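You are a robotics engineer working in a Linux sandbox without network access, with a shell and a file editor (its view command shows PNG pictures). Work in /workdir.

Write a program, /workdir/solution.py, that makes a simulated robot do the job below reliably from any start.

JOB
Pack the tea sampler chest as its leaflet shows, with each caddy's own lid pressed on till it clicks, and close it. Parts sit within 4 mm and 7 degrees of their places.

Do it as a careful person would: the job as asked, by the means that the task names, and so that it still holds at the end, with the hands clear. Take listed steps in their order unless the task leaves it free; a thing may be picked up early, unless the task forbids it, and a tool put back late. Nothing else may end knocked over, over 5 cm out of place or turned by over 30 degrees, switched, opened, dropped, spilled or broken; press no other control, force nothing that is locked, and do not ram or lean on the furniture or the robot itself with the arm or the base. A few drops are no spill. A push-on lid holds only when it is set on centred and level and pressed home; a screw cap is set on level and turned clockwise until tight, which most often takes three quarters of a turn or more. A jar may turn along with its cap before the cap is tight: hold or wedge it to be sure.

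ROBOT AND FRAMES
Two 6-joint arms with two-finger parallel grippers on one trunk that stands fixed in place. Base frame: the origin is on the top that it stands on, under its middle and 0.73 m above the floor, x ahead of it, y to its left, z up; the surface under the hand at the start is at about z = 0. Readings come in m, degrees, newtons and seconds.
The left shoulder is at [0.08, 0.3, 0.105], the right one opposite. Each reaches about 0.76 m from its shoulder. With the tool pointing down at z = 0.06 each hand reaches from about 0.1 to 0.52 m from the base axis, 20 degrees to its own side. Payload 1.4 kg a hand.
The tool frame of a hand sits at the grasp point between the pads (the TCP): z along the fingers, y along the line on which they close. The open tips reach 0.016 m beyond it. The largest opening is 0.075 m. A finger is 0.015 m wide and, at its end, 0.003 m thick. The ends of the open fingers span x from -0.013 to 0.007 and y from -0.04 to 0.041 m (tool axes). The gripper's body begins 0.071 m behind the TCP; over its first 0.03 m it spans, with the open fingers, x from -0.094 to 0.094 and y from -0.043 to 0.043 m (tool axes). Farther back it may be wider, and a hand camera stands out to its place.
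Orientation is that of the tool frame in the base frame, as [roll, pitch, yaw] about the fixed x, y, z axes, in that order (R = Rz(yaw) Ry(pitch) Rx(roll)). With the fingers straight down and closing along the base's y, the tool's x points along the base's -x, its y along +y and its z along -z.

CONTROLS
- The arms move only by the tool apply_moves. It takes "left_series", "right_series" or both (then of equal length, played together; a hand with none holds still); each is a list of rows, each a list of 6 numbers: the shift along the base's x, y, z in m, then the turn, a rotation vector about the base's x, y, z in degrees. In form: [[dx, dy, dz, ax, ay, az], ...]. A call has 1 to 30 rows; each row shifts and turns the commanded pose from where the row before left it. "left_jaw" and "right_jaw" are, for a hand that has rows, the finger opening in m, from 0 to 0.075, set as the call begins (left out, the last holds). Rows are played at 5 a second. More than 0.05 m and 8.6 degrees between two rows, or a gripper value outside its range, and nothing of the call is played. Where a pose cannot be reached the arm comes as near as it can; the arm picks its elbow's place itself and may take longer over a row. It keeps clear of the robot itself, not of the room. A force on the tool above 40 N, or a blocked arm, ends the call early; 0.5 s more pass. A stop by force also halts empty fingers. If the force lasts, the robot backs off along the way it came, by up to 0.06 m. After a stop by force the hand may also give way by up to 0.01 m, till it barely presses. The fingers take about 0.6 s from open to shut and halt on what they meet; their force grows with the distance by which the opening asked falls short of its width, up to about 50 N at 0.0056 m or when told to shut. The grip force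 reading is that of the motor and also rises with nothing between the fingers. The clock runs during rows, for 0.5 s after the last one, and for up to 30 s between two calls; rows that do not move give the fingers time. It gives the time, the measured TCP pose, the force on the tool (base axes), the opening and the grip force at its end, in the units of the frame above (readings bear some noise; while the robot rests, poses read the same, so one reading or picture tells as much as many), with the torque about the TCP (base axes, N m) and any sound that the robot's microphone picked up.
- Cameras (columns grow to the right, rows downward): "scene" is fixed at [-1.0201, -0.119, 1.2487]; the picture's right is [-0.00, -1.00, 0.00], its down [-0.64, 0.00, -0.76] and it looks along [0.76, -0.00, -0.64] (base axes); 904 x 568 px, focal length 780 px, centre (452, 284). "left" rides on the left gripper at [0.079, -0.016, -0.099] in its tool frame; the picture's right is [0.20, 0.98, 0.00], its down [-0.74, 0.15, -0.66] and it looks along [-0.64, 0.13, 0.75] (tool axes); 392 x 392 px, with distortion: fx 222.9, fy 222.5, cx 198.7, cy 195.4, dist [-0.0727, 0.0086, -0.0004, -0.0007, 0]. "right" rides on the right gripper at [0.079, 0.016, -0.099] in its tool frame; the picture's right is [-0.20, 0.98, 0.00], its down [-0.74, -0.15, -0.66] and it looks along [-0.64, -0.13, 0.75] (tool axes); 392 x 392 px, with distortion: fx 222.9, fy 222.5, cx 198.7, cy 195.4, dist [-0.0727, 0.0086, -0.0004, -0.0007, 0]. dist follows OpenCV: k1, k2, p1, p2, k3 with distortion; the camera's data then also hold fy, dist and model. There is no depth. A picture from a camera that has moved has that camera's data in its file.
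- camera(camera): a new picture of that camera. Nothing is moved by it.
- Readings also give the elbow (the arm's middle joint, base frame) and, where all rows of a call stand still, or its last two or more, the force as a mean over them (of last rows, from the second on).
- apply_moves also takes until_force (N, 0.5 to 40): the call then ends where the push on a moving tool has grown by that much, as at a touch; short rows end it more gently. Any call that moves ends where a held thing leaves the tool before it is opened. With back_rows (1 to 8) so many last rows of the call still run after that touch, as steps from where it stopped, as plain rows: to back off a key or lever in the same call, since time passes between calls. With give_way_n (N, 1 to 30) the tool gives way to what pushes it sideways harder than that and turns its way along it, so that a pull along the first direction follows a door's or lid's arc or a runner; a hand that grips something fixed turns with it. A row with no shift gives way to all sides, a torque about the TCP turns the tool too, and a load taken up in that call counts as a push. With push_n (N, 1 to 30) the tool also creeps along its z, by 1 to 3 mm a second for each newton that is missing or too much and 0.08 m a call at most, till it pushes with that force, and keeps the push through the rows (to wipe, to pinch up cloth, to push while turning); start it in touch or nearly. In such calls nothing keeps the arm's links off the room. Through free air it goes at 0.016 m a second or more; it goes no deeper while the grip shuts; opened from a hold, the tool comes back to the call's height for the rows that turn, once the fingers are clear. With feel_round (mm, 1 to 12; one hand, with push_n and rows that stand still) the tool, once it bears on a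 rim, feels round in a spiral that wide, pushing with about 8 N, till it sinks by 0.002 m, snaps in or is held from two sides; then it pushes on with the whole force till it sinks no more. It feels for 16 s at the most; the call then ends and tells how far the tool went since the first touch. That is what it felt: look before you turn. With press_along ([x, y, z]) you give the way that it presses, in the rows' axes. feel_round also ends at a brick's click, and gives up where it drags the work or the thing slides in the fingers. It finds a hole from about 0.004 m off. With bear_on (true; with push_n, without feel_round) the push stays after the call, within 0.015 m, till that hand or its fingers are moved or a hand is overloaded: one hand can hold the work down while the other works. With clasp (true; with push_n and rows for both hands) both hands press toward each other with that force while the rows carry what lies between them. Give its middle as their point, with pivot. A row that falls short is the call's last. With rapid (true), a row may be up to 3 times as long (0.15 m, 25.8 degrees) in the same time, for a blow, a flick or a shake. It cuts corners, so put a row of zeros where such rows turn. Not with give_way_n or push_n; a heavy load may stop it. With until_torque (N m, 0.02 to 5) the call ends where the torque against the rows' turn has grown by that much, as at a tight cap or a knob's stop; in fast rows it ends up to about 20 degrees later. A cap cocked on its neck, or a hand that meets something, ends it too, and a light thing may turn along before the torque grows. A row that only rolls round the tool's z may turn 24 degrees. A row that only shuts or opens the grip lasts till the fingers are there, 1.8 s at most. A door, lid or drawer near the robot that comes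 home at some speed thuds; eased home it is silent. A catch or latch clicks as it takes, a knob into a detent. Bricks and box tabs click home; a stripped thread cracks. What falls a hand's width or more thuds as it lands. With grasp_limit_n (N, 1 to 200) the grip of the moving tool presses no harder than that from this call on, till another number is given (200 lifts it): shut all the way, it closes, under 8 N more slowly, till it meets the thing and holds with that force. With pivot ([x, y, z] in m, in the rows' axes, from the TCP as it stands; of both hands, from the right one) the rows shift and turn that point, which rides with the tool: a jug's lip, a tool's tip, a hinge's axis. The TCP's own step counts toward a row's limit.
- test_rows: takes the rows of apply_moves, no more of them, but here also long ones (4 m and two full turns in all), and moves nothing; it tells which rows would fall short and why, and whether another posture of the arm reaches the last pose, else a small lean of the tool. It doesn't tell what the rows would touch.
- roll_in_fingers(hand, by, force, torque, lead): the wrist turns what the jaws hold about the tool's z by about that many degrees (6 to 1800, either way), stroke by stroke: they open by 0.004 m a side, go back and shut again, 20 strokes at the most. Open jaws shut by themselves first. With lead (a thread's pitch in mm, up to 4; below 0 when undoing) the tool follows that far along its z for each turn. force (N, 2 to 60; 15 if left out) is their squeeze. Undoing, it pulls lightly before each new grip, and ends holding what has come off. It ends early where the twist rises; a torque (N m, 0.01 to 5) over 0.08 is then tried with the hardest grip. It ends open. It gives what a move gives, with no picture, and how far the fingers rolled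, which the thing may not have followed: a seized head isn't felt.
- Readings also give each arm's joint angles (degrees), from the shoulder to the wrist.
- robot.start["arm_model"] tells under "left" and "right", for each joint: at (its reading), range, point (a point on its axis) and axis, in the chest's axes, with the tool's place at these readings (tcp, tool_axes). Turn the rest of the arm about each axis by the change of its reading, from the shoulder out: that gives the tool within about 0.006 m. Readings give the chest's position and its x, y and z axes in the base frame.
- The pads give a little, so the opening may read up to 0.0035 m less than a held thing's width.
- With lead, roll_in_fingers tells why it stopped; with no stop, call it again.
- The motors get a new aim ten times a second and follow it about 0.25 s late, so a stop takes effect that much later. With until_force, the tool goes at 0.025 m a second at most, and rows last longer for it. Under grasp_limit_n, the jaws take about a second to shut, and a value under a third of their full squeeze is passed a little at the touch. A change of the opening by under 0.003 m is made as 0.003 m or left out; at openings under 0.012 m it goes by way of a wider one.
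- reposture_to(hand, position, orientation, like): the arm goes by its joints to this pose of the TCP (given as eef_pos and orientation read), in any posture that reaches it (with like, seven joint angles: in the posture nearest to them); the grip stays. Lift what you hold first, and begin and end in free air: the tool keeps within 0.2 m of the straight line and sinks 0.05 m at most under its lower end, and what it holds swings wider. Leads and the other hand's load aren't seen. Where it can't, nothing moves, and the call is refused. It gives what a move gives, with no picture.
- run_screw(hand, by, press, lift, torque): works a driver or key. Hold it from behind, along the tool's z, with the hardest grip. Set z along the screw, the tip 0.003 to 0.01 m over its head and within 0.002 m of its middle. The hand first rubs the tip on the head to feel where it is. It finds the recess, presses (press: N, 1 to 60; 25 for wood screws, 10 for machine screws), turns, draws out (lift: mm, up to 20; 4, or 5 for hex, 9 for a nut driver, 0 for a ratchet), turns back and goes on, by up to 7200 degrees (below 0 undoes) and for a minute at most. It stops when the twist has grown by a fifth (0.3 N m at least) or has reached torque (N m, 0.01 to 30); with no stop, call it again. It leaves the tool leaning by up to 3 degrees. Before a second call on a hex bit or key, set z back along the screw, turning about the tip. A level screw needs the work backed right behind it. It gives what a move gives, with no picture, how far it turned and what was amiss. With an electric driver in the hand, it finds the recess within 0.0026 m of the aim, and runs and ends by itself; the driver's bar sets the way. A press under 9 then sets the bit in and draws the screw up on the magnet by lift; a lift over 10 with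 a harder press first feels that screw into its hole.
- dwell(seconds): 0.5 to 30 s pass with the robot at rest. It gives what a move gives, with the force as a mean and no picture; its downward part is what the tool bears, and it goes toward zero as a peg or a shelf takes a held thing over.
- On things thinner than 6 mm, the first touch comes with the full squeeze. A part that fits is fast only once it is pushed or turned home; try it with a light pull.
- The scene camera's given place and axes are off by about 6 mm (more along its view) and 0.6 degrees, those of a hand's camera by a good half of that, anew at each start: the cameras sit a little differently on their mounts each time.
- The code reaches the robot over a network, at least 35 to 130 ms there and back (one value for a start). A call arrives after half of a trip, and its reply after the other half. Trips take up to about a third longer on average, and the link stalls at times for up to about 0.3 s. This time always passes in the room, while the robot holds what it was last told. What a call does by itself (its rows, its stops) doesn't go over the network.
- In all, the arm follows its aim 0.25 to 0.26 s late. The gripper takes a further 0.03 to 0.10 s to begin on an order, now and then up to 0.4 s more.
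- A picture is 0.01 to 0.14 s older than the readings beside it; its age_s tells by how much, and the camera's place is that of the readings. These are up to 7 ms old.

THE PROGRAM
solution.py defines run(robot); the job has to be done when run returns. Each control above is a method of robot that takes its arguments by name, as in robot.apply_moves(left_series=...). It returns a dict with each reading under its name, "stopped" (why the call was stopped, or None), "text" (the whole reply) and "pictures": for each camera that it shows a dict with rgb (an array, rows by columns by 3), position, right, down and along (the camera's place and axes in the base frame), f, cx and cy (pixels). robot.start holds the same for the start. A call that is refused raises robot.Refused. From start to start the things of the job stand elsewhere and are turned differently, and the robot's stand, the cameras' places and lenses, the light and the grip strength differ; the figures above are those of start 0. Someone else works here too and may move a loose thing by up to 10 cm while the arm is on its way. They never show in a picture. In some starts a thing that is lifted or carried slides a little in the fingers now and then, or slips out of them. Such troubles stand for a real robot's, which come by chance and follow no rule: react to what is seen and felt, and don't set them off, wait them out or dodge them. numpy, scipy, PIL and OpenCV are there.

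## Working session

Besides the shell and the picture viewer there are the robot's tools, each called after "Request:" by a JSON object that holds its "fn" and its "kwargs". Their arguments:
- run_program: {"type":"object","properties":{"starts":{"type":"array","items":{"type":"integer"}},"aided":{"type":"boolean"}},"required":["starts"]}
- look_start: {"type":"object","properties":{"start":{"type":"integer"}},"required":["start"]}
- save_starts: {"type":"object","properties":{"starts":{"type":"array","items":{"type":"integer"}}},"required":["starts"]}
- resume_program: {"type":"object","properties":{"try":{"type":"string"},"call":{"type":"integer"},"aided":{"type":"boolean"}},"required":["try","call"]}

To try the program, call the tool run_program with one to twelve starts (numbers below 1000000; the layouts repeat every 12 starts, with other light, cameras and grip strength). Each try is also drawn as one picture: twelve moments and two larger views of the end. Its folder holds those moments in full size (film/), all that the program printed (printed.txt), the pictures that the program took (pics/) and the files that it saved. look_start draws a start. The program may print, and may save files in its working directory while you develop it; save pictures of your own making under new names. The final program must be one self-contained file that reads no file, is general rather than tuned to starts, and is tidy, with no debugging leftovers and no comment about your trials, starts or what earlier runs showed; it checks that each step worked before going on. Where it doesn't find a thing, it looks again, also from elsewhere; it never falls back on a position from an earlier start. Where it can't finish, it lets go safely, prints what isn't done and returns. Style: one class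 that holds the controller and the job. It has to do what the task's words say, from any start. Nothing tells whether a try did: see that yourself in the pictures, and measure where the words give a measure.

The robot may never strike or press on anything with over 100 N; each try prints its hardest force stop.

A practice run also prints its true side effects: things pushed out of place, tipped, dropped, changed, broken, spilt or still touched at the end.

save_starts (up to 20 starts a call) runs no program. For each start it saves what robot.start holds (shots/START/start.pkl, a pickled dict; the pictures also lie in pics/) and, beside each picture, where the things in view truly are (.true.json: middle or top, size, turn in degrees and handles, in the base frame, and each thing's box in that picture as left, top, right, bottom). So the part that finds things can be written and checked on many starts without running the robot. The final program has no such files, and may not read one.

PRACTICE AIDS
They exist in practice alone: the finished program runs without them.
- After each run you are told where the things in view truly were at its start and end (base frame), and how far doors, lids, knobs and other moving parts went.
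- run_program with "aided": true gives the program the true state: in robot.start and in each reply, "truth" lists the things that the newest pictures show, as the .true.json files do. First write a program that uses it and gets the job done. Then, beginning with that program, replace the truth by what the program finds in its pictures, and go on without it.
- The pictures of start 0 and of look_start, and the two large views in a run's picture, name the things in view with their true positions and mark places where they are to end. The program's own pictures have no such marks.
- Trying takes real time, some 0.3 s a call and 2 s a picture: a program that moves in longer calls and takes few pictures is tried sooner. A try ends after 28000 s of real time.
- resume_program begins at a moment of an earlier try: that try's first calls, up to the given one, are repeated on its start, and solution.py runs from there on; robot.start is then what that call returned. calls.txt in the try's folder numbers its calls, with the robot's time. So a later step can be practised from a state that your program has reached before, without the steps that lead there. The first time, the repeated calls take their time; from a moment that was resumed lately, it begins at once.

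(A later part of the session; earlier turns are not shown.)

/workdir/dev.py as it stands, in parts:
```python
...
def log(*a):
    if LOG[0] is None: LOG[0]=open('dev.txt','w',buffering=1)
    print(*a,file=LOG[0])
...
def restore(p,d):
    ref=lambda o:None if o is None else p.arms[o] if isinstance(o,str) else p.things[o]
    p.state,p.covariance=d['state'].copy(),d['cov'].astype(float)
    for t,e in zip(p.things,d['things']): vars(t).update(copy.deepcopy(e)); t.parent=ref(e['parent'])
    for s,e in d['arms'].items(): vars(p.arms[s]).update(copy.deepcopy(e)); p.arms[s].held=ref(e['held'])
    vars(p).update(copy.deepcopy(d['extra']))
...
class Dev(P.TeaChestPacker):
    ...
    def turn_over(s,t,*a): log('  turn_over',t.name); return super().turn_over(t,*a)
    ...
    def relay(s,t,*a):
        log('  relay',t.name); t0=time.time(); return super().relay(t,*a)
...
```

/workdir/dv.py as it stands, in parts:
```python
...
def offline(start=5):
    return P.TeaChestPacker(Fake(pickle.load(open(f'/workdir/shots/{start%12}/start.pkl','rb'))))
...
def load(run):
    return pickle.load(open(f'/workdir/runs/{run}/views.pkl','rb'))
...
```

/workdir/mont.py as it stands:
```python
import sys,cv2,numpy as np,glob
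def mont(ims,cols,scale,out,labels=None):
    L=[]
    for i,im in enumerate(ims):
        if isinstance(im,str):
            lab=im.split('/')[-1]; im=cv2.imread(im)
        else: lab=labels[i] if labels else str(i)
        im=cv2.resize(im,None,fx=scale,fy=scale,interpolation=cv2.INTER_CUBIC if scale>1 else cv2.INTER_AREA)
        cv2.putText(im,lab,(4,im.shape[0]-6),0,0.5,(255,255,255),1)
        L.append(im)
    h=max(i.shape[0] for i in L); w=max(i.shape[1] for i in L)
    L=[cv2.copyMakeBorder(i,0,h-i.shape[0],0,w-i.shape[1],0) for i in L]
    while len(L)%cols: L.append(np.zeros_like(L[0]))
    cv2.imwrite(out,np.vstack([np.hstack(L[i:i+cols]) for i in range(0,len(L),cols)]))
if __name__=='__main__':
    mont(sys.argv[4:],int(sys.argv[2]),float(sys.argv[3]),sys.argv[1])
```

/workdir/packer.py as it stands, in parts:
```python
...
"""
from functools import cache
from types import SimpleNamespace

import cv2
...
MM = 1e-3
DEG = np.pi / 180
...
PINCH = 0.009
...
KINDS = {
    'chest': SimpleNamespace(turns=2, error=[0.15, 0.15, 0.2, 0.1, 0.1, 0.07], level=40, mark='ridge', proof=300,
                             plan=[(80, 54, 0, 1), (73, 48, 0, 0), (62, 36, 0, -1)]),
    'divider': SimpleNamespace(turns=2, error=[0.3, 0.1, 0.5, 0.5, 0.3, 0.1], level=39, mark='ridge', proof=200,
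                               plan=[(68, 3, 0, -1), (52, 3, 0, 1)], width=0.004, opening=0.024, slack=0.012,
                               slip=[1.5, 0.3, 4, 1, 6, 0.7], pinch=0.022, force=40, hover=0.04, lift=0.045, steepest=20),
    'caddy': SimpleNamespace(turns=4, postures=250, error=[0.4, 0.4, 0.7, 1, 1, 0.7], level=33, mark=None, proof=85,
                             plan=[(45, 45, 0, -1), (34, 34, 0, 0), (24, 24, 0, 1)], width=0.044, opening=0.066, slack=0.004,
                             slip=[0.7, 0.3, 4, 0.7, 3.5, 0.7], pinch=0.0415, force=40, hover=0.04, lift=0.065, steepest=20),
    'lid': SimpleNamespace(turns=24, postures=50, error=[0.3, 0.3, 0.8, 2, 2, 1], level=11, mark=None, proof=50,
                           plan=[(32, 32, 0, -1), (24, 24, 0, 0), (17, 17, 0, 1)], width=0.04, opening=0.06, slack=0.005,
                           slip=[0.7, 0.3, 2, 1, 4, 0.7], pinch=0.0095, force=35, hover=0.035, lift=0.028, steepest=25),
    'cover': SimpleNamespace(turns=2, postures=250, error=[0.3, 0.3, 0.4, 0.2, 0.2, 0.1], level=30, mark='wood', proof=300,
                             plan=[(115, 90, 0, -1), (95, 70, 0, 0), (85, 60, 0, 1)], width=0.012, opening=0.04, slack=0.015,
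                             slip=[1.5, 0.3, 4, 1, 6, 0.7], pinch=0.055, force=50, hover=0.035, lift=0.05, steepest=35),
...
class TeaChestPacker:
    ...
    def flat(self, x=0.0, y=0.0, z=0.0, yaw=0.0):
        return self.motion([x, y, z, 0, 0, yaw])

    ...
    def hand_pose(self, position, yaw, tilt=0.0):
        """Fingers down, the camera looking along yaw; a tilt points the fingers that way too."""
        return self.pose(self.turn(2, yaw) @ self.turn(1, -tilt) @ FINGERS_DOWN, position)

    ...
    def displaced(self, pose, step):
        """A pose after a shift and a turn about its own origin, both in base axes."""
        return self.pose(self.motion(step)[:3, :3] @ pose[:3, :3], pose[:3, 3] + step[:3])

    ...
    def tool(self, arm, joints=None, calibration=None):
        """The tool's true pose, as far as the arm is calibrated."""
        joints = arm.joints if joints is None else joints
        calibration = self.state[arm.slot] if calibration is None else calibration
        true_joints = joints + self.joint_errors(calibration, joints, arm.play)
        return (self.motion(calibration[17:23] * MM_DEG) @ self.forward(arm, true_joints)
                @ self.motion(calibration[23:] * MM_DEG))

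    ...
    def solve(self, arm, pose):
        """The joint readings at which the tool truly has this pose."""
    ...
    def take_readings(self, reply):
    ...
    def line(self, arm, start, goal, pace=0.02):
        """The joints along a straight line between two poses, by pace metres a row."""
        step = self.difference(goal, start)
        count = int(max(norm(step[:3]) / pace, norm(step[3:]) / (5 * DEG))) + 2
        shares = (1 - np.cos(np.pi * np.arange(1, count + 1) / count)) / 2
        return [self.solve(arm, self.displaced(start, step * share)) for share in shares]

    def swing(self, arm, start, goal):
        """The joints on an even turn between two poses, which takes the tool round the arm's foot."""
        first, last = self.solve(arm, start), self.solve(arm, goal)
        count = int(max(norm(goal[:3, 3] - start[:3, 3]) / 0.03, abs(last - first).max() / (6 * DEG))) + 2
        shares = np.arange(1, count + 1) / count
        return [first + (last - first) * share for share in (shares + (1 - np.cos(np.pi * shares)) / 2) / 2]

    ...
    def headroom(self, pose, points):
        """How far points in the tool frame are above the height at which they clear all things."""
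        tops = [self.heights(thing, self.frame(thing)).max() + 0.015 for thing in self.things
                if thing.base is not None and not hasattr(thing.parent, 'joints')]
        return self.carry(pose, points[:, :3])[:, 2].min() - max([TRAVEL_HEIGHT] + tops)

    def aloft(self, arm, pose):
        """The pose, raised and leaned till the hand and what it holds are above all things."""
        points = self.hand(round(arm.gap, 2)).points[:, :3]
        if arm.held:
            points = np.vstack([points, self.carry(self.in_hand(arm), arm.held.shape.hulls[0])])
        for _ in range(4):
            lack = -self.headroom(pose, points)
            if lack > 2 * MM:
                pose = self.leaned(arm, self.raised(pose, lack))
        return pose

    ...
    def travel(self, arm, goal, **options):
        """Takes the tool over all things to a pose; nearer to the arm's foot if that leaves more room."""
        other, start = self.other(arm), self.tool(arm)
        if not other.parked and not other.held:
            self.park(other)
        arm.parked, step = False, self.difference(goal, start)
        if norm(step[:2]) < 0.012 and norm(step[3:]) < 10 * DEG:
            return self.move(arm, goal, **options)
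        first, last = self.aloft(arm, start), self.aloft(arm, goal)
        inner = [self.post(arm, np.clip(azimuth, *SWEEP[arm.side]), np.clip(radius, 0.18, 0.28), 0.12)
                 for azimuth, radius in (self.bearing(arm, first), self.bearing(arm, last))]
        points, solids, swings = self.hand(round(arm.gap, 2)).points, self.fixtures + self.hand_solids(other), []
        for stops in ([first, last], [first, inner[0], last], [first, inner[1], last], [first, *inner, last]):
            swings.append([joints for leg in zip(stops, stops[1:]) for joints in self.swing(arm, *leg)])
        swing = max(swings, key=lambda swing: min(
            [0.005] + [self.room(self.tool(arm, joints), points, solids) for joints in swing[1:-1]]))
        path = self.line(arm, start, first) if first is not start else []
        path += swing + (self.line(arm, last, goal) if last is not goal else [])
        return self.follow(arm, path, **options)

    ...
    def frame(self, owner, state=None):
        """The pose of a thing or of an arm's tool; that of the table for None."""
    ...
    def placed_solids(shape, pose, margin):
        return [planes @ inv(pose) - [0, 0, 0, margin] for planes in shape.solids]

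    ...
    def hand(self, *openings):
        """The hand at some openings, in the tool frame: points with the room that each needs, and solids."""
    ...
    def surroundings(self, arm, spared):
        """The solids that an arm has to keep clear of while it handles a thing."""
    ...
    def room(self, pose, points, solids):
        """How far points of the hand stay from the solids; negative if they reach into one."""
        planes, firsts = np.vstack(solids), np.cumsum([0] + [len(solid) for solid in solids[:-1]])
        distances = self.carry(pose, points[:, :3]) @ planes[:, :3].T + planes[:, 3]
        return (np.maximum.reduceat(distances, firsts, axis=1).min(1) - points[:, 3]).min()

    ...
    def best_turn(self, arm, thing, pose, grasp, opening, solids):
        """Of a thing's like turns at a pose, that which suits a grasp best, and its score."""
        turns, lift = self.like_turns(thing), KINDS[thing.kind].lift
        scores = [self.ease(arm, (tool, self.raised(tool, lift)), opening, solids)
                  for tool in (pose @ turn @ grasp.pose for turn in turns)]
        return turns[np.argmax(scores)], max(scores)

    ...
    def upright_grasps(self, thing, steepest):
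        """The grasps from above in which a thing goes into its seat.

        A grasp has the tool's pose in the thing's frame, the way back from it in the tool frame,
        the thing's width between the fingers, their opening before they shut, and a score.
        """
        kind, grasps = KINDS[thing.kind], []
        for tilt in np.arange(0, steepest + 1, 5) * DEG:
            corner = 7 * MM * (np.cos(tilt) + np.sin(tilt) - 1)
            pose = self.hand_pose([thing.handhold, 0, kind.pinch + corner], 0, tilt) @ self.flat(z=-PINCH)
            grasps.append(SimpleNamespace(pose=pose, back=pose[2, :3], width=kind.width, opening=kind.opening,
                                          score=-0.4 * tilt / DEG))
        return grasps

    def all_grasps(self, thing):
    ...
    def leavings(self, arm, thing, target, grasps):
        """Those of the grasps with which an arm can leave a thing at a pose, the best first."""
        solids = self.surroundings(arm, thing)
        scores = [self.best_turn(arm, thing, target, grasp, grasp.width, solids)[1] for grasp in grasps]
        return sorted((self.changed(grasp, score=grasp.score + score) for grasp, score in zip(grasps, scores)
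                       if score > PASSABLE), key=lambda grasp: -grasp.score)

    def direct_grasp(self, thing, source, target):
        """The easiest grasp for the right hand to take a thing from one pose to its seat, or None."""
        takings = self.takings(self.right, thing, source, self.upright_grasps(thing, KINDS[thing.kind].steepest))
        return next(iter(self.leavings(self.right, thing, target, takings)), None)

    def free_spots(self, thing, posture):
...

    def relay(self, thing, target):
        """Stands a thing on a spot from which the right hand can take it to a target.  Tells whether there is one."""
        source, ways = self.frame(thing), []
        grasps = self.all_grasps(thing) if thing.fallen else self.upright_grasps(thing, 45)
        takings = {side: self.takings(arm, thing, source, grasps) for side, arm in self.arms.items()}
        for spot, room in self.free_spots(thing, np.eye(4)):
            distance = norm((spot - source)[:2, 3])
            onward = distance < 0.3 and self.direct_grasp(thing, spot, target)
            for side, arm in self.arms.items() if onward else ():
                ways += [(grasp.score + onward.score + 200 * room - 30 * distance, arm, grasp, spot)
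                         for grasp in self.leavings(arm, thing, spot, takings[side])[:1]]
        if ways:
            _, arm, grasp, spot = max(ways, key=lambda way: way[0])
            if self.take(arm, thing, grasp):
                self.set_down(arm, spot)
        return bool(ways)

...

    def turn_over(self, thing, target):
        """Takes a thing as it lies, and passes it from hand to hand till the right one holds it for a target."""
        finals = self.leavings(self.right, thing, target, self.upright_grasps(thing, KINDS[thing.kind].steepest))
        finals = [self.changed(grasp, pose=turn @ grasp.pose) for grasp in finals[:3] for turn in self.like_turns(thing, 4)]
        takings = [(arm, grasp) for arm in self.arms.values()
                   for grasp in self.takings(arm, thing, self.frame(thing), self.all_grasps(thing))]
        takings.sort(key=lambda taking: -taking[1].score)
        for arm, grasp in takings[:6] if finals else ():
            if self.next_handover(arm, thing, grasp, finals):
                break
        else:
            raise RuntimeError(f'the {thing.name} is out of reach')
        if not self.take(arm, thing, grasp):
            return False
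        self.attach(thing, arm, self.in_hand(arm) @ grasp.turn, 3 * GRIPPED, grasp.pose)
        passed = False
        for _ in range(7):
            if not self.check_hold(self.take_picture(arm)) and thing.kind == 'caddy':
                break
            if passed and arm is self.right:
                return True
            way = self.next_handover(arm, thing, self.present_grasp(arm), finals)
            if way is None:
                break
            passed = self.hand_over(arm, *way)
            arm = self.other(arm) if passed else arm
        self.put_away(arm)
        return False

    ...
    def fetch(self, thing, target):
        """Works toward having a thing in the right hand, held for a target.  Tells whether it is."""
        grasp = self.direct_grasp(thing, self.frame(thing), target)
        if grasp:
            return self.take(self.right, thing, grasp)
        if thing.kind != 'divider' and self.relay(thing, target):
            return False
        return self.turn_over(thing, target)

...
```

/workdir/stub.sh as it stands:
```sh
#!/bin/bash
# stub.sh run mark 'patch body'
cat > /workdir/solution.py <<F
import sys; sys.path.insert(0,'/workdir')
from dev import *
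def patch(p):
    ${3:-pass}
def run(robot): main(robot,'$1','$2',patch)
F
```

View /workdir/v/a.png

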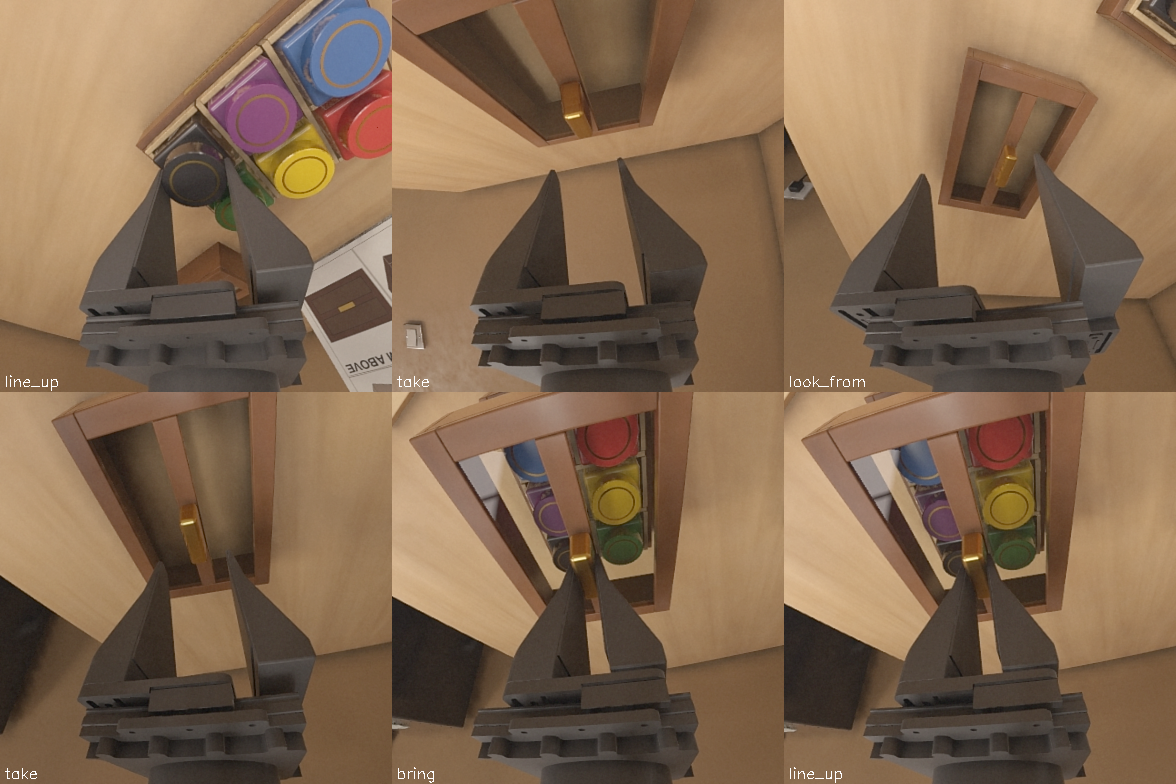

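```bash
cd /workdir && python - <<'E'
s=open('packer.py').read()
def rep(a,b,n=1):
    global s
    assert s.count(a)==n,(a,s.count(a)); s=s.replace(a,b)
rep("width=0.004, opening=0.024, slack=0.012","widths={0: 0.004}, leeway=0.02, slack=0.012")
rep("width=0.044, opening=0.066, slack=0.004","widths={0: 0.044}, leeway=0.022, slack=0.004")
rep("width=0.04, opening=0.06, slack=0.005","widths={0: 0.04}, leeway=0.02, slack=0.005")
rep("width=0.012, opening=0.04, slack=0.015","widths={0: 0.012, 90: 0.04}, leeway=0.026, slack=0.015")
rep("""        for tilt in np.arange(0, steepest + 1, 5) * DEG:
            corner = 7 * MM * (np.cos(tilt) + np.sin(tilt) - 1)
            pose = self.hand_pose([thing.handhold, 0, kind.pinch + corner], 0, tilt) @ self.flat(z=-PINCH)
            grasps.append(SimpleNamespace(pose=pose, back=pose[2, :3], width=kind.width, opening=kind.opening,
                                          score=-0.4 * tilt / DEG))
        return grasps
""","""        for (yaw, width), tilt in product(kind.widths.items(), np.arange(0, steepest + 1, 5) * DEG):
            corner = 7 * MM * (np.cos(tilt) + np.sin(tilt) - 1)
            pose = self.hand_pose([thing.handhold, 0, kind.pinch + corner], yaw * DEG, tilt) @ self.flat(z=-PINCH)
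            grasps.append(SimpleNamespace(pose=pose, back=pose[2, :3], width=width, opening=width + kind.leeway,
                                          score=-0.4 * tilt / DEG - 0.1 * yaw))
        return grasps
""")
rep("from functools import cache\n","from functools import cache\nfrom itertools import product\n")
rep('''    def direct_grasp(self, thing, source, target):
        """The easiest grasp for the right hand to take a thing from one pose to its seat, or None."""
        takings = self.takings(self.right, thing, source, self.upright_grasps(thing, KINDS[thing.kind].steepest))
        return next(iter(self.leavings(self.right, thing, target, takings)), None)
''','''    def final_grasps(self, thing, target):
        """The grasps in which the right hand can put a thing at a target; steep ones only if no other can."""
        for more in (0, 10, 20):
            grasps = self.upright_grasps(thing, KINDS[thing.kind].steepest + more)
            grasps = self.leavings(self.right, thing, target, grasps)
            if grasps:
                return grasps
        raise RuntimeError(f'the place of the {thing.name} is out of reach')

    def direct_grasp(self, thing, source, finals):
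        """The easiest of the final grasps for the right hand to take a thing at a pose, or None."""
        return max(self.takings(self.right, thing, source, finals), key=lambda grasp: grasp.score, default=None)
''')
rep('''    def relay(self, thing, target):
        """Stands a thing on a spot from which the right hand can take it to a target.  Tells whether there is one."""''','''    def relay(self, thing, finals):
        """Stands a thing on a spot where the right hand can take it in a final grasp.  Tells whether there is one."""''')
rep("self.upright_grasps(thing, 45)","self.upright_grasps(thing, 55)")
rep("self.direct_grasp(thing, spot, target)","self.direct_grasp(thing, spot, finals)")
rep('''    def turn_over(self, thing, target):
        """Takes a thing as it lies, and passes it from hand to hand till the right one holds it for a target."""
        finals = self.leavings(self.right, thing, target, self.upright_grasps(thing, KINDS[thing.kind].steepest))
''','''    def turn_over(self, thing, finals):
        """Takes a thing as it lies, and passes it from hand to hand till the right one has a final grasp."""
''')
rep("for arm, grasp in takings[:6] if finals else ():","for arm, grasp in takings[:6]:")
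rep("""        grasp = self.direct_grasp(thing, self.frame(thing), target)
""","""        finals = self.final_grasps(thing, target)
        grasp = self.direct_grasp(thing, self.frame(thing), finals)
""")
rep("self.relay(thing, target)","self.relay(thing, finals)")
rep("return self.turn_over(thing, target)","return self.turn_over(thing, finals)")
open('packer.py','w').write(s)
E
grep -n "kind.width\|kind.opening\|\]\.width\|\]\.opening" packer.py
cat > t50.py <<'E'
from dv import *
import dev,sys,glob,os
for run in sorted(glob.glob('runs/02[012]*')):
    M=pickle.load(open(run+'/marks.pkl','rb'))
    p=offline(0); dev.restore(p,M['surveyed'][1]); t=p.cover
    for o in p.things[1:-1]: o.base=None
    src=p.frame(t); tg=p.frame(p.chest)@p.flat(z=.03); sol=p.surroundings(p.right,t)
    out=[]
    for g in p.upright_grasps(t,55)[12:]:
        out.append('%.0f/%.0f'%(max(-99,p.best_turn(p.right,t,src,g,g.opening,sol)[1]),max(-99,p.best_turn(p.right,t,tg,g,g.width,sol)[1])))
    print(run[5:],int(run.split('start')[1])%12,' '.join(out))
E
python t50.py
```

```text
1291:        for (yaw, width), tilt in product(kind.widths.items(), np.arange(0, steepest + 1, 5) * DEG):
020_start28 4 -99/-99 -99/21 -99/22 -99/22 -99/21 -99/21 19/21 19/21 19/21 18/21 18/21 18/21
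020_start29 5 -99/21 -99/21 -99/21 -99/21 19/20 19/20 19/20 18/20 18/19 18/19 17/19 17/18
020_start30 6 -99/-99 -99/21 -99/21 -99/21 -99/21 -99/21 -99/21 -99/21 19/20 18/20 18/20 18/20
020_start31 7 -99/18 -99/22 -99/22 -99/22 -99/21 17/21 19/21 18/21 18/21 18/20 17/20 17/20
020_start32 8 -99/21 -99/22 -99/22 -99/22 -99/22 -99/21 19/21 18/21 18/21 18/21 17/21 17/20
020_start36 0 -99/-99 -99/-99 -99/21 -99/21 -99/21 20/21 20/21 20/21 19/21 19/21 19/21 18/20
021_start33 9 -99/20 -99/22 -99/21 -99/21 -99/21 -99/21 -99/21 -99/20 18/20 18/20 17/20 17/19
021_start34 10 -99/21 -99/21 -99/21 -99/21 -99/20 19/20 19/20 18/19 18/19 17/18 17/18 17/17
021_start35 11 -99/19 -99/21 -99/21 -99/21 20/21 20/20 19/20 19/20 19/20 18/19 18/19 18/19
021_start37 1 -99/21 -99/21 -99/21 -99/20 -99/20 19/19 19/19 18/18 18/18 18/17 17/17 17/16
021_start38 2 -99/18 -99/22 -99/22 -99/21 -99/21 -99/21 -99/21 -99/21 19/20 18/20 18/20 18/20
021_start39 3 -99/21 -99/21 -99/20 -99/20 -99/20 -99/19 -99/18 -99/18 18/17 17/17 17/16 16/15
021_start42 6 -99/-99 -99/21 -99/21 -99/21 -99/21 -99/21 -99/21 -99/21 19/20 18/20 18/20 18/20
021_start44 8 -99/-99 -99/22 -99/22 -99/22 -99/22 -99/22 19/22 18/22 18/22 18/22 17/22 17/22
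022_start12 0 -99/-99 -99/-99 -99/21 -99/21 -99/21 20/21 20/21 20/21 19/21 19/21 19/21 18/20
022_start15 3 -99/19 -99/21 -99/21 -99/20 -99/20 -99/19 -99/19 -99/18 18/18 17/17 17/17 16/16
022_start17 5 -99/21 -99/21 -99/21 -99/21 19/20 19/20 19/20 18/20 18/19 18/19 17/19 17/18
022_start19 7 -99/18 -99/22 -99/22 -99/22 -99/21 17/21 19/21 18/21 18/21 18/20 17/20 17/20
```

```bash
cd /workdir && grep -n "hand_over\|== \|take\|!!" runs/026_start15/dev.txt | cut -c1-200; cat > t53.py <<'E'
from dv import *
import dev
run='026_start15'
V=load(run); L=pickle.load(open(f'runs/{run}/log.pkl','rb'))
v=[v for v in V if v['n']==78][0]; p=offline(0); dev.restore(p,v['snap']); t=p.caddies['black']
print(p.frame(t)[:3,3]); sol=p.placed_solids(t.shape,p.frame(t),0)
for n,name,k,r in L:
    if 76<=n<=82 and name=='apply_moves':
        side='left' if 'left_series' in k else 'right'; arm=p.arms[side]; T=p.tool(arm); out=[]
        for row in k[side+'_series']:
            T=p.displaced(T,np.array(row)*[1,1,1,DEG,DEG,DEG]); out.append(round(p.room(T,p.hand(.05).points,sol)/MM))
        print(n,side,out,r['stopped'])
    if n>=75 and name=='apply_moves': p.take_readings(r)
E
python t53.py
```

```text
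26:  take right long divider w34 o46 score -16 lean 10
29:== took long divider call 77 t 178 real 129 {'apply_moves': 79, 'camera': 12}
31:  hand_over from right at [300.    0.  103.8] width 4.0 apart 27.1 [  40.8  -15.6  147.2  -11.1    6.4 -104.1] [-45.5 -28.9 139.9   8.9  -4.5  33.1]
37:== passed call 91 t 206 real 187 {'apply_moves': 129, 'camera': 17}
39:  hand_over from left at [240.    0.   84.8] width 4.0 apart 17.4 [-58.9 -26.  131.9  26.9  -7.2 -35.8] [ 61.  -18.9 134.3  16.9   3.5  33.7]
45:== passed+ call 104 t 233 real 252 {'apply_moves': 185, 'camera': 24}
58:== done 1 call 117 t 259 real 321 {'apply_moves': 250, 'camera': 28}
[ 0.2 -0.1  0. ]
76 right [23, 23, 23] None
77 right [28, 31, 31, 34, 39, 42, 42] None
79 right [37, 44, 51, 54, 49, 46, 44, 41, 39, 34, 31, 27, 24, 20, 16, 13, 17, 22, 29, 29, 24, 23, 26, 27, 26, 30, 33, 36, 39, 42] None
80 right [44, 44, 35, 30] None
82 left [173, 164, 153, 136, 122, 114, 120, 120, 126, 135] None
```

```bash
cd /workdir && sed -i 's/out.append(round(p.room(T,p.hand(.05).points,sol)\/MM))/out.append((round(p.room(T@p.in_hand(arm),np.pad(arm.held.shape.edges[:,:3],((0,0),(0,1))),sol)\/MM) if arm.held else 0,round(p.headroom(T,p.hand(.05).points)\/MM)))/' t53.py && python t53.py | grep ^79
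```

```text
79 right [(6, -39), (12, -22), (26, -5), (33, 2), (28, -4), (27, -7), (25, -9), (24, -12), (24, -14), (28, -17), (29, -20), (28, -23), (28, -26), (26, -29), (18, -32), (8, -34), (2, -35), (-5, -35), (-5, -35), (-8, -34), (-3, -32), (4, -28), (14, -24), (24, -20), (35, -15), (46, -9), (55, -3), (64, 2), (72, 5), (78, 5)] None
```

```bash
cd /workdir && python - <<'E'
s=open('packer.py').read()
def rep(a,b,n=1):
    global s
    assert s.count(a)==n,(a,s.count(a)); s=s.replace(a,b)
rep('''    def aloft(self, arm, pose):
        """The pose, raised and leaned till the hand and what it holds are above all things."""''','''    def aloft(self, arm, pose, sag=0.0):
        """The pose, raised and leaned till the hand and what it holds are above all things, but for a sag."""''')
rep("lack = -self.headroom(pose, points)\n","lack = -self.headroom(pose, points) - sag\n")
rep("""        path += swing + (self.line(arm, last, goal) if last is not goal else [])
""","""        path += [self.solve(arm, self.aloft(arm, self.tool(arm, joints), 0.006)) for joints in swing[:-1]] + swing[-1:]
        path += self.line(arm, last, goal) if last is not goal else []
""")
open('packer.py','w').write(s)
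E
cat > t54.py <<'E'
from dv import *
import dev
run='026_start15'
V=load(run); v=[v for v in V if v['n']==78][0]; w=[v for v in V if v['n']==81][0]
p=offline(0); dev.restore(p,w['snap']); goal=p.tool(p.right); dev.restore(p,v['snap'])
def follow(arm,path,**k):
    for j in path: print((j/DEG).round().astype(int),round(p.headroom(p.tool(arm,j),p.hand(.05).points)/MM),end=' | ')
p.follow=follow; p.left.parked=True; p.travel(p.right,goal)
E
python t54.py; ./stub.sh x x
```

```text
[ 40 -11 127  56   7  53] -37 | [ 40 -12 123  60   7  53] -20 | [ 40 -12 120  64   7  53] -3 | [ 40 -12 118  66   7  53] 4 | [ 40 -12 119  64   7  50] 2 | [ 40 -12 120  63   7  46] 0 | [ 40 -13 119  62   7  42] 1 | [ 40 -13 119  61   7  38] 2 | [ 40 -13 119  59   7  33] 4 | [ 40 -13 119  58   7  27] 6 | [ 40 -14 119  56   7  22] 7 | [ 40 -14 119  55   7  15] 9 | [ 40 -14 119  53   7   9] 11 | [ 40 -15 119  51   7   2] 12 | [ 40 -15 120  49   7  -4] 13 | [ 41 -15 120  46   6 -12] 14 | [ 41 -16 121  43   6 -19] 14 | [ 41 -16 123  40   6 -26] 13 | [ 41 -17 124  37   6 -33] 12 | [ 41 -17 126  33   6 -40] 9 | [ 41 -17 128  29   6 -47] 7 | [ 41 -17 131  24   6 -54] 3 | [ 41 -17 133  19   6 -61] -1 | [ 41 -17 136  14   6 -67] -5 | [ 41 -17 139   9   6 -73] -10 | [ 41 -17 140   6   5 -79] -7 | [ 42 -17 141   3   5 -85] -2 | [ 42 -17 142   1   5 -90] 3 | [ 42 -17 143  -1   5 -94] 7 | [ 42 -17 143  -3   5 -98] 11 | [  42  -17  144   -4    5 -102] 11 | [  42  -17  144   -6    5 -105] 12 | [  42  -16  146   -8    5 -105] 3 | [  42  -15  147  -11    5 -105] -7 | 
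```

Request:
{"fn": "run_program", "kwargs": {"starts": [60,52,56,50,51,53,54,55], "aided": true}}

```text
start 60: the program ran to its end; ended at 1087 s after 556 calls; force stops 0; side effects: none; picture: runs/028_start60/film.png
truly, at the start (base frame, m): sampler chest middle [0.371, -0.062, 0.02], turned -41.0 degrees; long divider middle [0.165, -0.124, 0.022], turned -34.0 degrees; short divider middle [0.129, -0.179, 0.022], turned -34.0 degrees; short divider middle [0.147, -0.152, 0.022], turned -34.0 degrees; small red caddy middle [0.266, 0.162, 0.028], turned -49.0 degrees; small yellow caddy middle [0.19, -0.031, 0.028], turned -11.0 degrees; small green caddy middle [0.294, 0.274, 0.028], turned -24.0 degrees; small blue caddy middle [0.111, 0.056, 0.028], turned -30.0 degrees; small purple caddy middle [0.352, 0.111, 0.028], turned -18.0 degrees; small black caddy middle [0.198, 0.104, 0.028], turned -68.0 degrees; glazed chest lid middle [0.554, -0.183, 0.033], turned -46.0 degrees; red caddy lid middle [0.345, -0.343, 0.007], turned -75.0 degrees; yellow caddy lid middle [0.483, -0.359, 0.007], turned -24.0 degrees; green caddy lid middle [0.387, -0.244, 0.007], turned -30.0 degrees; blue caddy lid middle [0.495, -0.269, 0.007], turned -34.0 degrees; purple caddy lid middle [0.42, -0.307, 0.007], turned -62.0 degrees
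truly, at the end (base frame, m): sampler chest middle [0.371, -0.062, 0.02], turned -39.0 degrees; long divider middle [0.371, -0.063, 0.023], turned 141.0 degrees; short divider middle [0.351, -0.046, 0.023], turned -129.0 degrees; small red caddy middle [0.347, -0.01, 0.034], turned -39.0 degrees; small yellow caddy middle [0.385, -0.042, 0.034], turned -39.0 degrees; small green caddy middle [0.425, -0.076, 0.034], turned -39.0 degrees; small blue caddy middle [0.313, -0.05, 0.034], turned 141.0 degrees; small purple caddy middle [0.355, -0.082, 0.034], turned -39.0 degrees; small black caddy middle [0.396, -0.115, 0.034], turned -39.0 degrees; glazed chest lid middle [0.554, -0.183, 0.033], turned -46.0 degrees; red caddy lid middle [0.347, -0.01, 0.059], turned 82.0 degrees; yellow caddy lid middle [0.385, -0.042, 0.059], turned 13.0 degrees; green caddy lid middle [0.425, -0.076, 0.059], turned -8.0 degrees; blue caddy lid middle [0.495, -0.269, 0.007], turned -34.0 degrees; purple caddy lid middle [0.42, -0.307, 0.007], turned -62.0 degrees; black caddy lid middle [0.33, -0.186, 0.007], turned -30.0 degrees
Trouble: the blue lid does not go into its place.
FAILED

start 52: the program ran to its end; ended at 729 s after 386 calls; force stops 0; side effects: none; picture: runs/028_start52/film.png
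truly, at the start (base frame, m): sampler chest middle [0.36, -0.16, 0.02], turned -57.0 degrees; long divider middle [0.185, -0.161, 0.022], turned -43.0 degrees; short divider middle [0.14, -0.209, 0.022], turned -43.0 degrees; short divider middle [0.162, -0.185, 0.022], turned -43.0 degrees; small red caddy middle [0.297, 0.146, 0.028], turned -41.0 degrees; small yellow caddy middle [0.223, -0.093, 0.028], turned -45.0 degrees; small green caddy middle [0.194, 0.147, 0.028], turned -50.0 degrees; small blue caddy middle [0.114, 0.112, 0.028], turned -52.0 degrees; small purple caddy middle [0.389, -0.019, 0.028], turned -48.0 degrees; small black caddy middle [0.197, 0.058, 0.028], turned -42.0 degrees; glazed chest lid middle [0.592, -0.275, 0.033], turned -51.0 degrees; red caddy lid middle [0.459, -0.449, 0.007], turned -18.0 degrees; yellow caddy lid middle [0.528, -0.404, 0.007], turned -57.0 degrees; green caddy lid middle [0.286, -0.353, 0.007], turned -33.0 degrees; blue caddy lid middle [0.397, -0.327, 0.007], turned -38.0 degrees; purple caddy lid middle [0.351, -0.447, 0.007], turned -36.0 degrees
truly, at the end (base frame, m): sampler chest middle [0.357, -0.161, 0.02], turned -56.0 degrees; long divider middle [0.357, -0.161, 0.023], turned -56.0 degrees; short divider middle [0.371, -0.182, 0.023], turned 34.0 degrees; short divider middle [0.342, -0.14, 0.023], turned 34.0 degrees; small red caddy middle [0.347, -0.104, 0.034], turned 34.0 degrees; small yellow caddy middle [0.378, -0.148, 0.034], turned -146.0 degrees; small green caddy middle [0.405, -0.19, 0.034], turned -56.0 degrees; small purple caddy middle [0.334, -0.175, 0.034], turned -56.0 degrees; small black caddy middle [0.363, -0.218, 0.034], turned 34.0 degrees; glazed chest lid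 middle [0.357, -0.16, 0.063], turned -56.0 degrees; red caddy lid middle [0.347, -0.104, 0.059], turned -13.0 degrees; yellow caddy lid middle [0.378, -0.148, 0.059], turned 82.0 degrees; green caddy lid middle [0.405, -0.19, 0.059], turned 2.0 degrees; blue caddy lid middle [0.306, -0.132, 0.059], turned -20.0 degrees; purple caddy lid middle [0.334, -0.175, 0.059], turned 14.0 degrees; black caddy lid middle [0.363, -0.218, 0.059], turned 55.0 degrees
The chest is packed and closed.
done 16

start 56: the program ran to its end; ended at 698 s after 373 calls; force stops 0; side effects: none; picture: runs/028_start56/film.png
truly, at the start (base frame, m): sampler chest middle [0.372, -0.207, 0.02], turned -72.0 degrees; long divider middle [0.135, -0.078, 0.022], turned -44.0 degrees; short divider middle [0.089, -0.125, 0.022], turned -44.0 degrees; short divider middle [0.112, -0.102, 0.022], turned -44.0 degrees; small red caddy middle [0.249, 0.021, 0.028], turned -52.0 degrees; small yellow caddy middle [0.25, -0.085, 0.028], turned -65.0 degrees; small green caddy middle [0.287, 0.113, 0.028], turned -46.0 degrees; small blue caddy middle [0.192, 0.094, 0.028], turned -40.0 degrees; small purple caddy middle [0.321, -0.05, 0.028], turned -28.0 degrees; small black caddy middle [0.164, -0.029, 0.028], turned -48.0 degrees; glazed chest lid middle [0.575, -0.342, 0.033], turned -46.0 degrees; red caddy lid middle [0.353, -0.484, 0.007], turned -37.0 degrees; yellow caddy lid middle [0.549, -0.48, 0.007], turned -44.0 degrees; green caddy lid middle [0.293, -0.403, 0.007], turned -51.0 degrees; blue caddy lid middle [0.495, -0.403, 0.007], turned -37.0 degrees; purple caddy lid middle [0.462, -0.471, 0.007], turned -61.0 degrees
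truly, at the end (base frame, m): sampler chest middle [0.37, -0.209, 0.02], turned -72.0 degrees; long divider middle [0.37, -0.209, 0.023], turned 108.0 degrees; short divider middle [0.378, -0.233, 0.023], turned -162.0 degrees; small red caddy middle [0.378, -0.152, 0.034], turned -72.0 degrees; small yellow caddy middle [0.393, -0.201, 0.034], turned 18.0 degrees; small green caddy middle [0.409, -0.25, 0.034], turned -72.0 degrees; small purple caddy middle [0.345, -0.218, 0.034], turned 18.0 degrees; glazed chest lid middle [0.369, -0.208, 0.063], turned -72.0 degrees; red caddy lid middle [0.378, -0.152, 0.059], turned 22.0 degrees; yellow caddy lid middle [0.393, -0.201, 0.059], turned -43.0 degrees; green caddy lid middle [0.409, -0.25, 0.059], turned -33.0 degrees; blue caddy lid middle [0.329, -0.169, 0.059], turned 115.0 degrees; purple caddy lid middle [0.345, -0.218, 0.059], turned -58.0 degrees; black caddy lid middle [0.363, -0.265, 0.059], turned -20.0 degrees; tall water glass middle [-0.057, 0.156, 0.044], turned -45.0 degrees; divider rack middle [0.11, -0.104, 0.007], turned -45.0 degrees
The chest is packed and closed.
done 16

start 50: the program ran to its end; ended at 811 s after 406 calls; force stops 0; side effects: none; picture: runs/028_start50/film.png
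truly, at the start (base frame, m): sampler chest middle [0.345, -0.195, 0.02], turned -52.0 degrees; long divider middle [0.145, -0.108, 0.022], turned -41.0 degrees; short divider middle [0.102, -0.158, 0.022], turned -41.0 degrees; short divider middle [0.124, -0.133, 0.022], turned -41.0 degrees; small red caddy middle [0.249, 0.012, 0.028], turned -47.0 degrees; small yellow caddy middle [0.242, -0.088, 0.028], turned -44.0 degrees; small green caddy middle [0.102, 0.07, 0.028], turned -69.0 degrees; small blue caddy middle [0.196, 0.062, 0.028], turned -54.0 degrees; small purple caddy middle [0.349, -0.026, 0.028], turned -67.0 degrees; small black caddy middle [0.175, -0.02, 0.028], turned -50.0 degrees; glazed chest lid middle [0.621, -0.347, 0.033], turned -57.0 degrees; red caddy lid middle [0.429, -0.553, 0.007], turned -20.0 degrees; yellow caddy lid middle [0.531, -0.471, 0.007], turned -46.0 degrees; green caddy lid middle [0.257, -0.411, 0.007], turned -22.0 degrees; blue caddy lid middle [0.491, -0.405, 0.007], turned -17.0 degrees; purple caddy lid middle [0.355, -0.45, 0.007], turned -28.0 degrees
truly, at the end (base frame, m): sampler chest middle [0.344, -0.194, 0.02], turned -53.0 degrees; long divider middle [0.343, -0.194, 0.023], turned 127.0 degrees; short divider middle [0.359, -0.214, 0.023], turned -143.0 degrees; short divider middle [0.329, -0.174, 0.023], turned -143.0 degrees; small red caddy middle [0.332, -0.139, 0.034], turned -143.0 degrees; small yellow caddy middle [0.364, -0.179, 0.034], turned -52.0 degrees; small green caddy middle [0.394, -0.22, 0.034], turned -143.0 degrees; small blue caddy middle [0.292, -0.169, 0.034], turned -52.0 degrees; small purple caddy middle [0.323, -0.21, 0.034], turned 37.0 degrees; small black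 caddy middle [0.354, -0.252, 0.034], turned -53.0 degrees; glazed chest lid middle [0.343, -0.194, 0.063], turned -53.0 degrees; red caddy lid middle [0.332, -0.139, 0.059], turned -28.0 degrees; yellow caddy lid middle [0.364, -0.179, 0.059], turned -9.0 degrees; green caddy lid middle [0.394, -0.22, 0.059], turned 31.0 degrees; purple caddy lid middle [0.323, -0.21, 0.059], turned 24.0 degrees; black caddy lid middle [0.354, -0.252, 0.059], turned -42.0 degrees
Trouble: the black caddy slipped out of the fingers.
Trouble: the green caddy slipped out of the fingers.
The chest is packed and closed.
done 16

start 51: the program ran to its end; ended at 845 s after 436 calls; force stops 0; side effects: none; picture: runs/028_start51/film.png
truly, at the start (base frame, m): sampler chest middle [0.312, -0.278, 0.02], turned -34.0 degrees; long divider middle [0.153, -0.137, 0.022], turned -51.0 degrees; short divider middle [0.102, -0.179, 0.022], turned -51.0 degrees; short divider middle [0.127, -0.158, 0.022], turned -51.0 degrees; small red caddy middle [0.251, 0.024, 0.028], turned -50.0 degrees; small yellow caddy middle [0.283, -0.102, 0.028], turned -56.0 degrees; small green caddy middle [0.187, 0.094, 0.028], turned -25.0 degrees; small blue caddy middle [0.132, -0.012, 0.028], turned -26.0 degrees; small purple caddy middle [0.329, -0.041, 0.028], turned -64.0 degrees; small black caddy middle [0.209, -0.062, 0.028], turned -47.0 degrees; glazed chest lid middle [0.61, -0.311, 0.033], turned -38.0 degrees; red caddy lid middle [0.353, -0.554, 0.007], turned -38.0 degrees; yellow caddy lid middle [0.55, -0.501, 0.007], turned -69.0 degrees; green caddy lid middle [0.253, -0.416, 0.007], turned -64.0 degrees; blue caddy lid middle [0.489, -0.416, 0.007],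 turned -46.0 degrees; purple caddy lid middle [0.448, -0.463, 0.007], turned -69.0 degrees
truly, at the end (base frame, m): sampler chest middle [0.312, -0.278, 0.02], turned -35.0 degrees; long divider middle [0.312, -0.278, 0.023], turned 145.0 degrees; short divider middle [0.291, -0.264, 0.023], turned -125.0 degrees; small red caddy middle [0.283, -0.229, 0.034], turned 56.0 degrees; small yellow caddy middle [0.327, -0.258, 0.034], turned -124.0 degrees; small green caddy middle [0.367, -0.286, 0.034], turned -35.0 degrees; small blue caddy middle [0.255, -0.27, 0.034], turned -34.0 degrees; small purple caddy middle [0.296, -0.299, 0.034], turned 146.0 degrees; small black caddy middle [0.338, -0.328, 0.034], turned -125.0 degrees; glazed chest lid middle [0.313, -0.278, 0.063], turned -35.0 degrees; red caddy lid middle [0.283, -0.229, 0.059], turned 18.0 degrees; yellow caddy lid middle [0.327, -0.258, 0.059], turned -43.0 degrees; green caddy lid middle [0.367, -0.286, 0.059], turned -23.0 degrees; blue caddy lid middle [0.255, -0.27, 0.059], turned -49.0 degrees; purple caddy lid middle [0.296, -0.299, 0.059], turned -43.0 degrees; black caddy lid middle [0.338, -0.328, 0.059], turned -71.0 degrees
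Trouble: the red caddy slipped out of the fingers.
The chest is packed and closed.
done 16

start 53: the program ran to its end; ended at 1317 s after 680 calls; force stops 0; side effects: none; picture: runs/028_start53/film.png
truly, at the start (base frame, m): sampler chest middle [0.337, -0.238, 0.02], turned -54.0 degrees; long divider middle [0.177, -0.116, 0.022], turned -62.0 degrees; short divider middle [0.119, -0.148, 0.022], turned -62.0 degrees; short divider middle [0.148, -0.132, 0.022], turned -62.0 degrees; small red caddy middle [0.281, 0.021, 0.028], turned -49.0 degrees; small yellow caddy middle [0.259, -0.084, 0.028], turned -42.0 degrees; small green caddy middle [0.248, 0.142, 0.028], turned -60.0 degrees; small blue caddy middle [0.164, 0.076, 0.028], turned -27.0 degrees; small purple caddy middle [0.359, -0.104, 0.028], turned -47.0 degrees; small black caddy middle [0.222, -0.028, 0.028], turned -36.0 degrees; glazed chest lid middle [0.573, -0.334, 0.033], turned -52.0 degrees; red caddy lid middle [0.404, -0.515, 0.007], turned -78.0 degrees; yellow caddy lid middle [0.538, -0.476, 0.007], turned -51.0 degrees; green caddy lid middle [0.344, -0.425, 0.007], turned -62.0 degrees; blue caddy lid middle [0.479, -0.404, 0.007], turned -53.0 degrees; purple caddy lid middle [0.44, -0.45, 0.007], turned -52.0 degrees
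truly, at the end (base frame, m): sampler chest middle [0.313, -0.216, 0.02], turned -45.0 degrees; long divider middle [0.312, -0.216, 0.023], turned 136.0 degrees; short divider middle [0.33, -0.234, 0.023], turned -135.0 degrees; short divider middle [0.294, -0.198, 0.023], turned -135.0 degrees; small red caddy middle [0.293, -0.163, 0.034], turned -135.0 degrees; small yellow caddy middle [0.33, -0.196, 0.034], turned 45.0 degrees; small green caddy middle [0.365, -0.233, 0.034], turned -45.0 degrees; small blue caddy middle [0.257, -0.198, 0.034], turned -135.0 degrees; small purple caddy middle [0.293, -0.233, 0.034], turned -44.0 degrees; small black caddy middle [0.331, -0.269, 0.034], turned -44.0 degrees; glazed chest lid middle [0.311, -0.216, 0.063], turned -45.0 degrees; red caddy lid middle [0.293, -0.163, 0.059], turned -20.0 degrees; yellow caddy lid middle [0.33, -0.196, 0.059], turned 111.0 degrees; green caddy lid middle [0.365, -0.233, 0.059], turned -33.0 degrees; blue caddy lid middle [0.257, -0.198, 0.059], turned 81.0 degrees; purple caddy lid middle [0.293, -0.233, 0.059], turned -23.0 degrees
The chest is packed and closed.
done 16

start 54: the program ran to its end; ended at 852 s after 444 calls; force stops 0; side effects: none; picture: runs/028_start54/film.png
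truly, at the start (base frame, m): sampler chest middle [0.376, -0.215, 0.02], turned -59.0 degrees; long divider middle [0.171, -0.104, 0.022], turned -37.0 degrees; short divider middle [0.131, -0.156, 0.022], turned -37.0 degrees; short divider middle [0.151, -0.13, 0.022], turned -37.0 degrees; small red caddy middle [0.309, 0.057, 0.028], turned -38.0 degrees; small yellow caddy middle [0.295, -0.054, 0.028], turned -37.0 degrees; small green caddy middle [0.236, 0.158, 0.028], turned -44.0 degrees; small blue caddy middle [0.133, 0.036, 0.028], turned -12.0 degrees; small purple caddy middle [0.428, -0.055, 0.028], turned -46.0 degrees; small black caddy middle [0.204, -0.003, 0.028], turned -70.0 degrees; glazed chest lid middle [0.623, -0.298, 0.033], turned -50.0 degrees; red caddy lid middle [0.439, -0.485, 0.007], turned -9.0 degrees; yellow caddy lid middle [0.53, -0.503, 0.007], turned -33.0 degrees; green caddy lid middle [0.28, -0.373, 0.007], turned -59.0 degrees; blue caddy lid middle [0.413, -0.383, 0.007], turned -55.0 degrees; purple caddy lid middle [0.549, -0.396, 0.007], turned -19.0 degrees
truly, at the end (base frame, m): sampler chest middle [0.341, -0.271, 0.02], turned -56.0 degrees; long divider middle [0.341, -0.271, 0.023], turned 124.0 degrees; short divider middle [0.326, -0.249, 0.023], turned -146.0 degrees; small red caddy middle [0.332, -0.215, 0.034], turned -56.0 degrees; small yellow caddy middle [0.361, -0.256, 0.034], turned 34.0 degrees; small green caddy middle [0.389, -0.298, 0.034], turned -55.0 degrees; small blue caddy middle [0.29, -0.244, 0.034], turned -56.0 degrees; small purple caddy middle [0.319, -0.285, 0.034], turned -56.0 degrees; small black caddy middle [0.349, -0.328, 0.034], turned -56.0 degrees; glazed chest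 lid middle [0.34, -0.271, 0.063], turned -56.0 degrees; red caddy lid middle [0.332, -0.215, 0.059], turned 71.0 degrees; yellow caddy lid middle [0.361, -0.256, 0.059], turned 2.0 degrees; green caddy lid middle [0.389, -0.298, 0.059], turned 37.0 degrees; blue caddy lid middle [0.29, -0.244, 0.059], turned -20.0 degrees; purple caddy lid middle [0.319, -0.285, 0.059], turned -14.0 degrees; black caddy lid middle [0.349, -0.328, 0.059], turned -71.0 degrees
The chest is packed and closed.
done 16

start 55: the program ran to its end; ended at 741 s after 395 calls; force stops 0; side effects: none; picture: runs/028_start55/film.png
truly, at the start (base frame, m): sampler chest middle [0.326, -0.148, 0.02], turned -45.0 degrees; long divider middle [0.176, -0.158, 0.022], turned -54.0 degrees; short divider middle [0.123, -0.197, 0.022], turned -54.0 degrees; short divider middle [0.15, -0.178, 0.022], turned -54.0 degrees; small red caddy middle [0.284, 0.106, 0.028], turned -58.0 degrees; small yellow caddy middle [0.268, -0.008, 0.028], turned -48.0 degrees; small green caddy middle [0.211, 0.16, 0.028], turned -33.0 degrees; small blue caddy middle [0.096, 0.089, 0.028], turned -28.0 degrees; small purple caddy middle [0.369, -0.016, 0.028], turned -57.0 degrees; small black caddy middle [0.17, -0.006, 0.028], turned -62.0 degrees; glazed chest lid middle [0.567, -0.247, 0.033], turned -36.0 degrees; red caddy lid middle [0.45, -0.486, 0.007], turned -14.0 degrees; yellow caddy lid middle [0.533, -0.422, 0.007], turned -61.0 degrees; green caddy lid middle [0.259, -0.341, 0.007], turned -22.0 degrees; blue caddy lid middle [0.5, -0.351, 0.007], turned -68.0 degrees; purple caddy lid middle [0.359, -0.329, 0.007], turned -59.0 degrees
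truly, at the end (base frame, m): sampler chest middle [0.327, -0.148, 0.02], turned -45.0 degrees; long divider middle [0.326, -0.148, 0.023], turned 134.0 degrees; short divider middle [0.309, -0.13, 0.023], turned -135.0 degrees; short divider middle [0.344, -0.166, 0.023], turned -136.0 degrees; small red caddy middle [0.309, -0.095, 0.034], turned -45.0 degrees; small yellow caddy middle [0.344, -0.13, 0.034], turned -135.0 degrees; small green caddy middle [0.381, -0.168, 0.034], turned -45.0 degrees; small blue caddy middle [0.271, -0.13, 0.034], turned 45.0 degrees; small purple caddy middle [0.308, -0.167, 0.034], turned -46.0 degrees; small black caddy middle [0.343, -0.202, 0.034], turned -45.0 degrees; glazed chest lid middle [0.326, -0.148, 0.063], turned -45.0 degrees; red caddy lid middle [0.309, -0.095, 0.059], turned 60.0 degrees; yellow caddy lid middle [0.344, -0.13, 0.059], turned -19.0 degrees; green caddy lid middle [0.381, -0.168, 0.059], turned 22.0 degrees; blue caddy lid middle [0.271, -0.13, 0.059], turned 36.0 degrees; purple caddy lid middle [0.308, -0.167, 0.059], turned -30.0 degrees
The chest is packed and closed.
done 16
```

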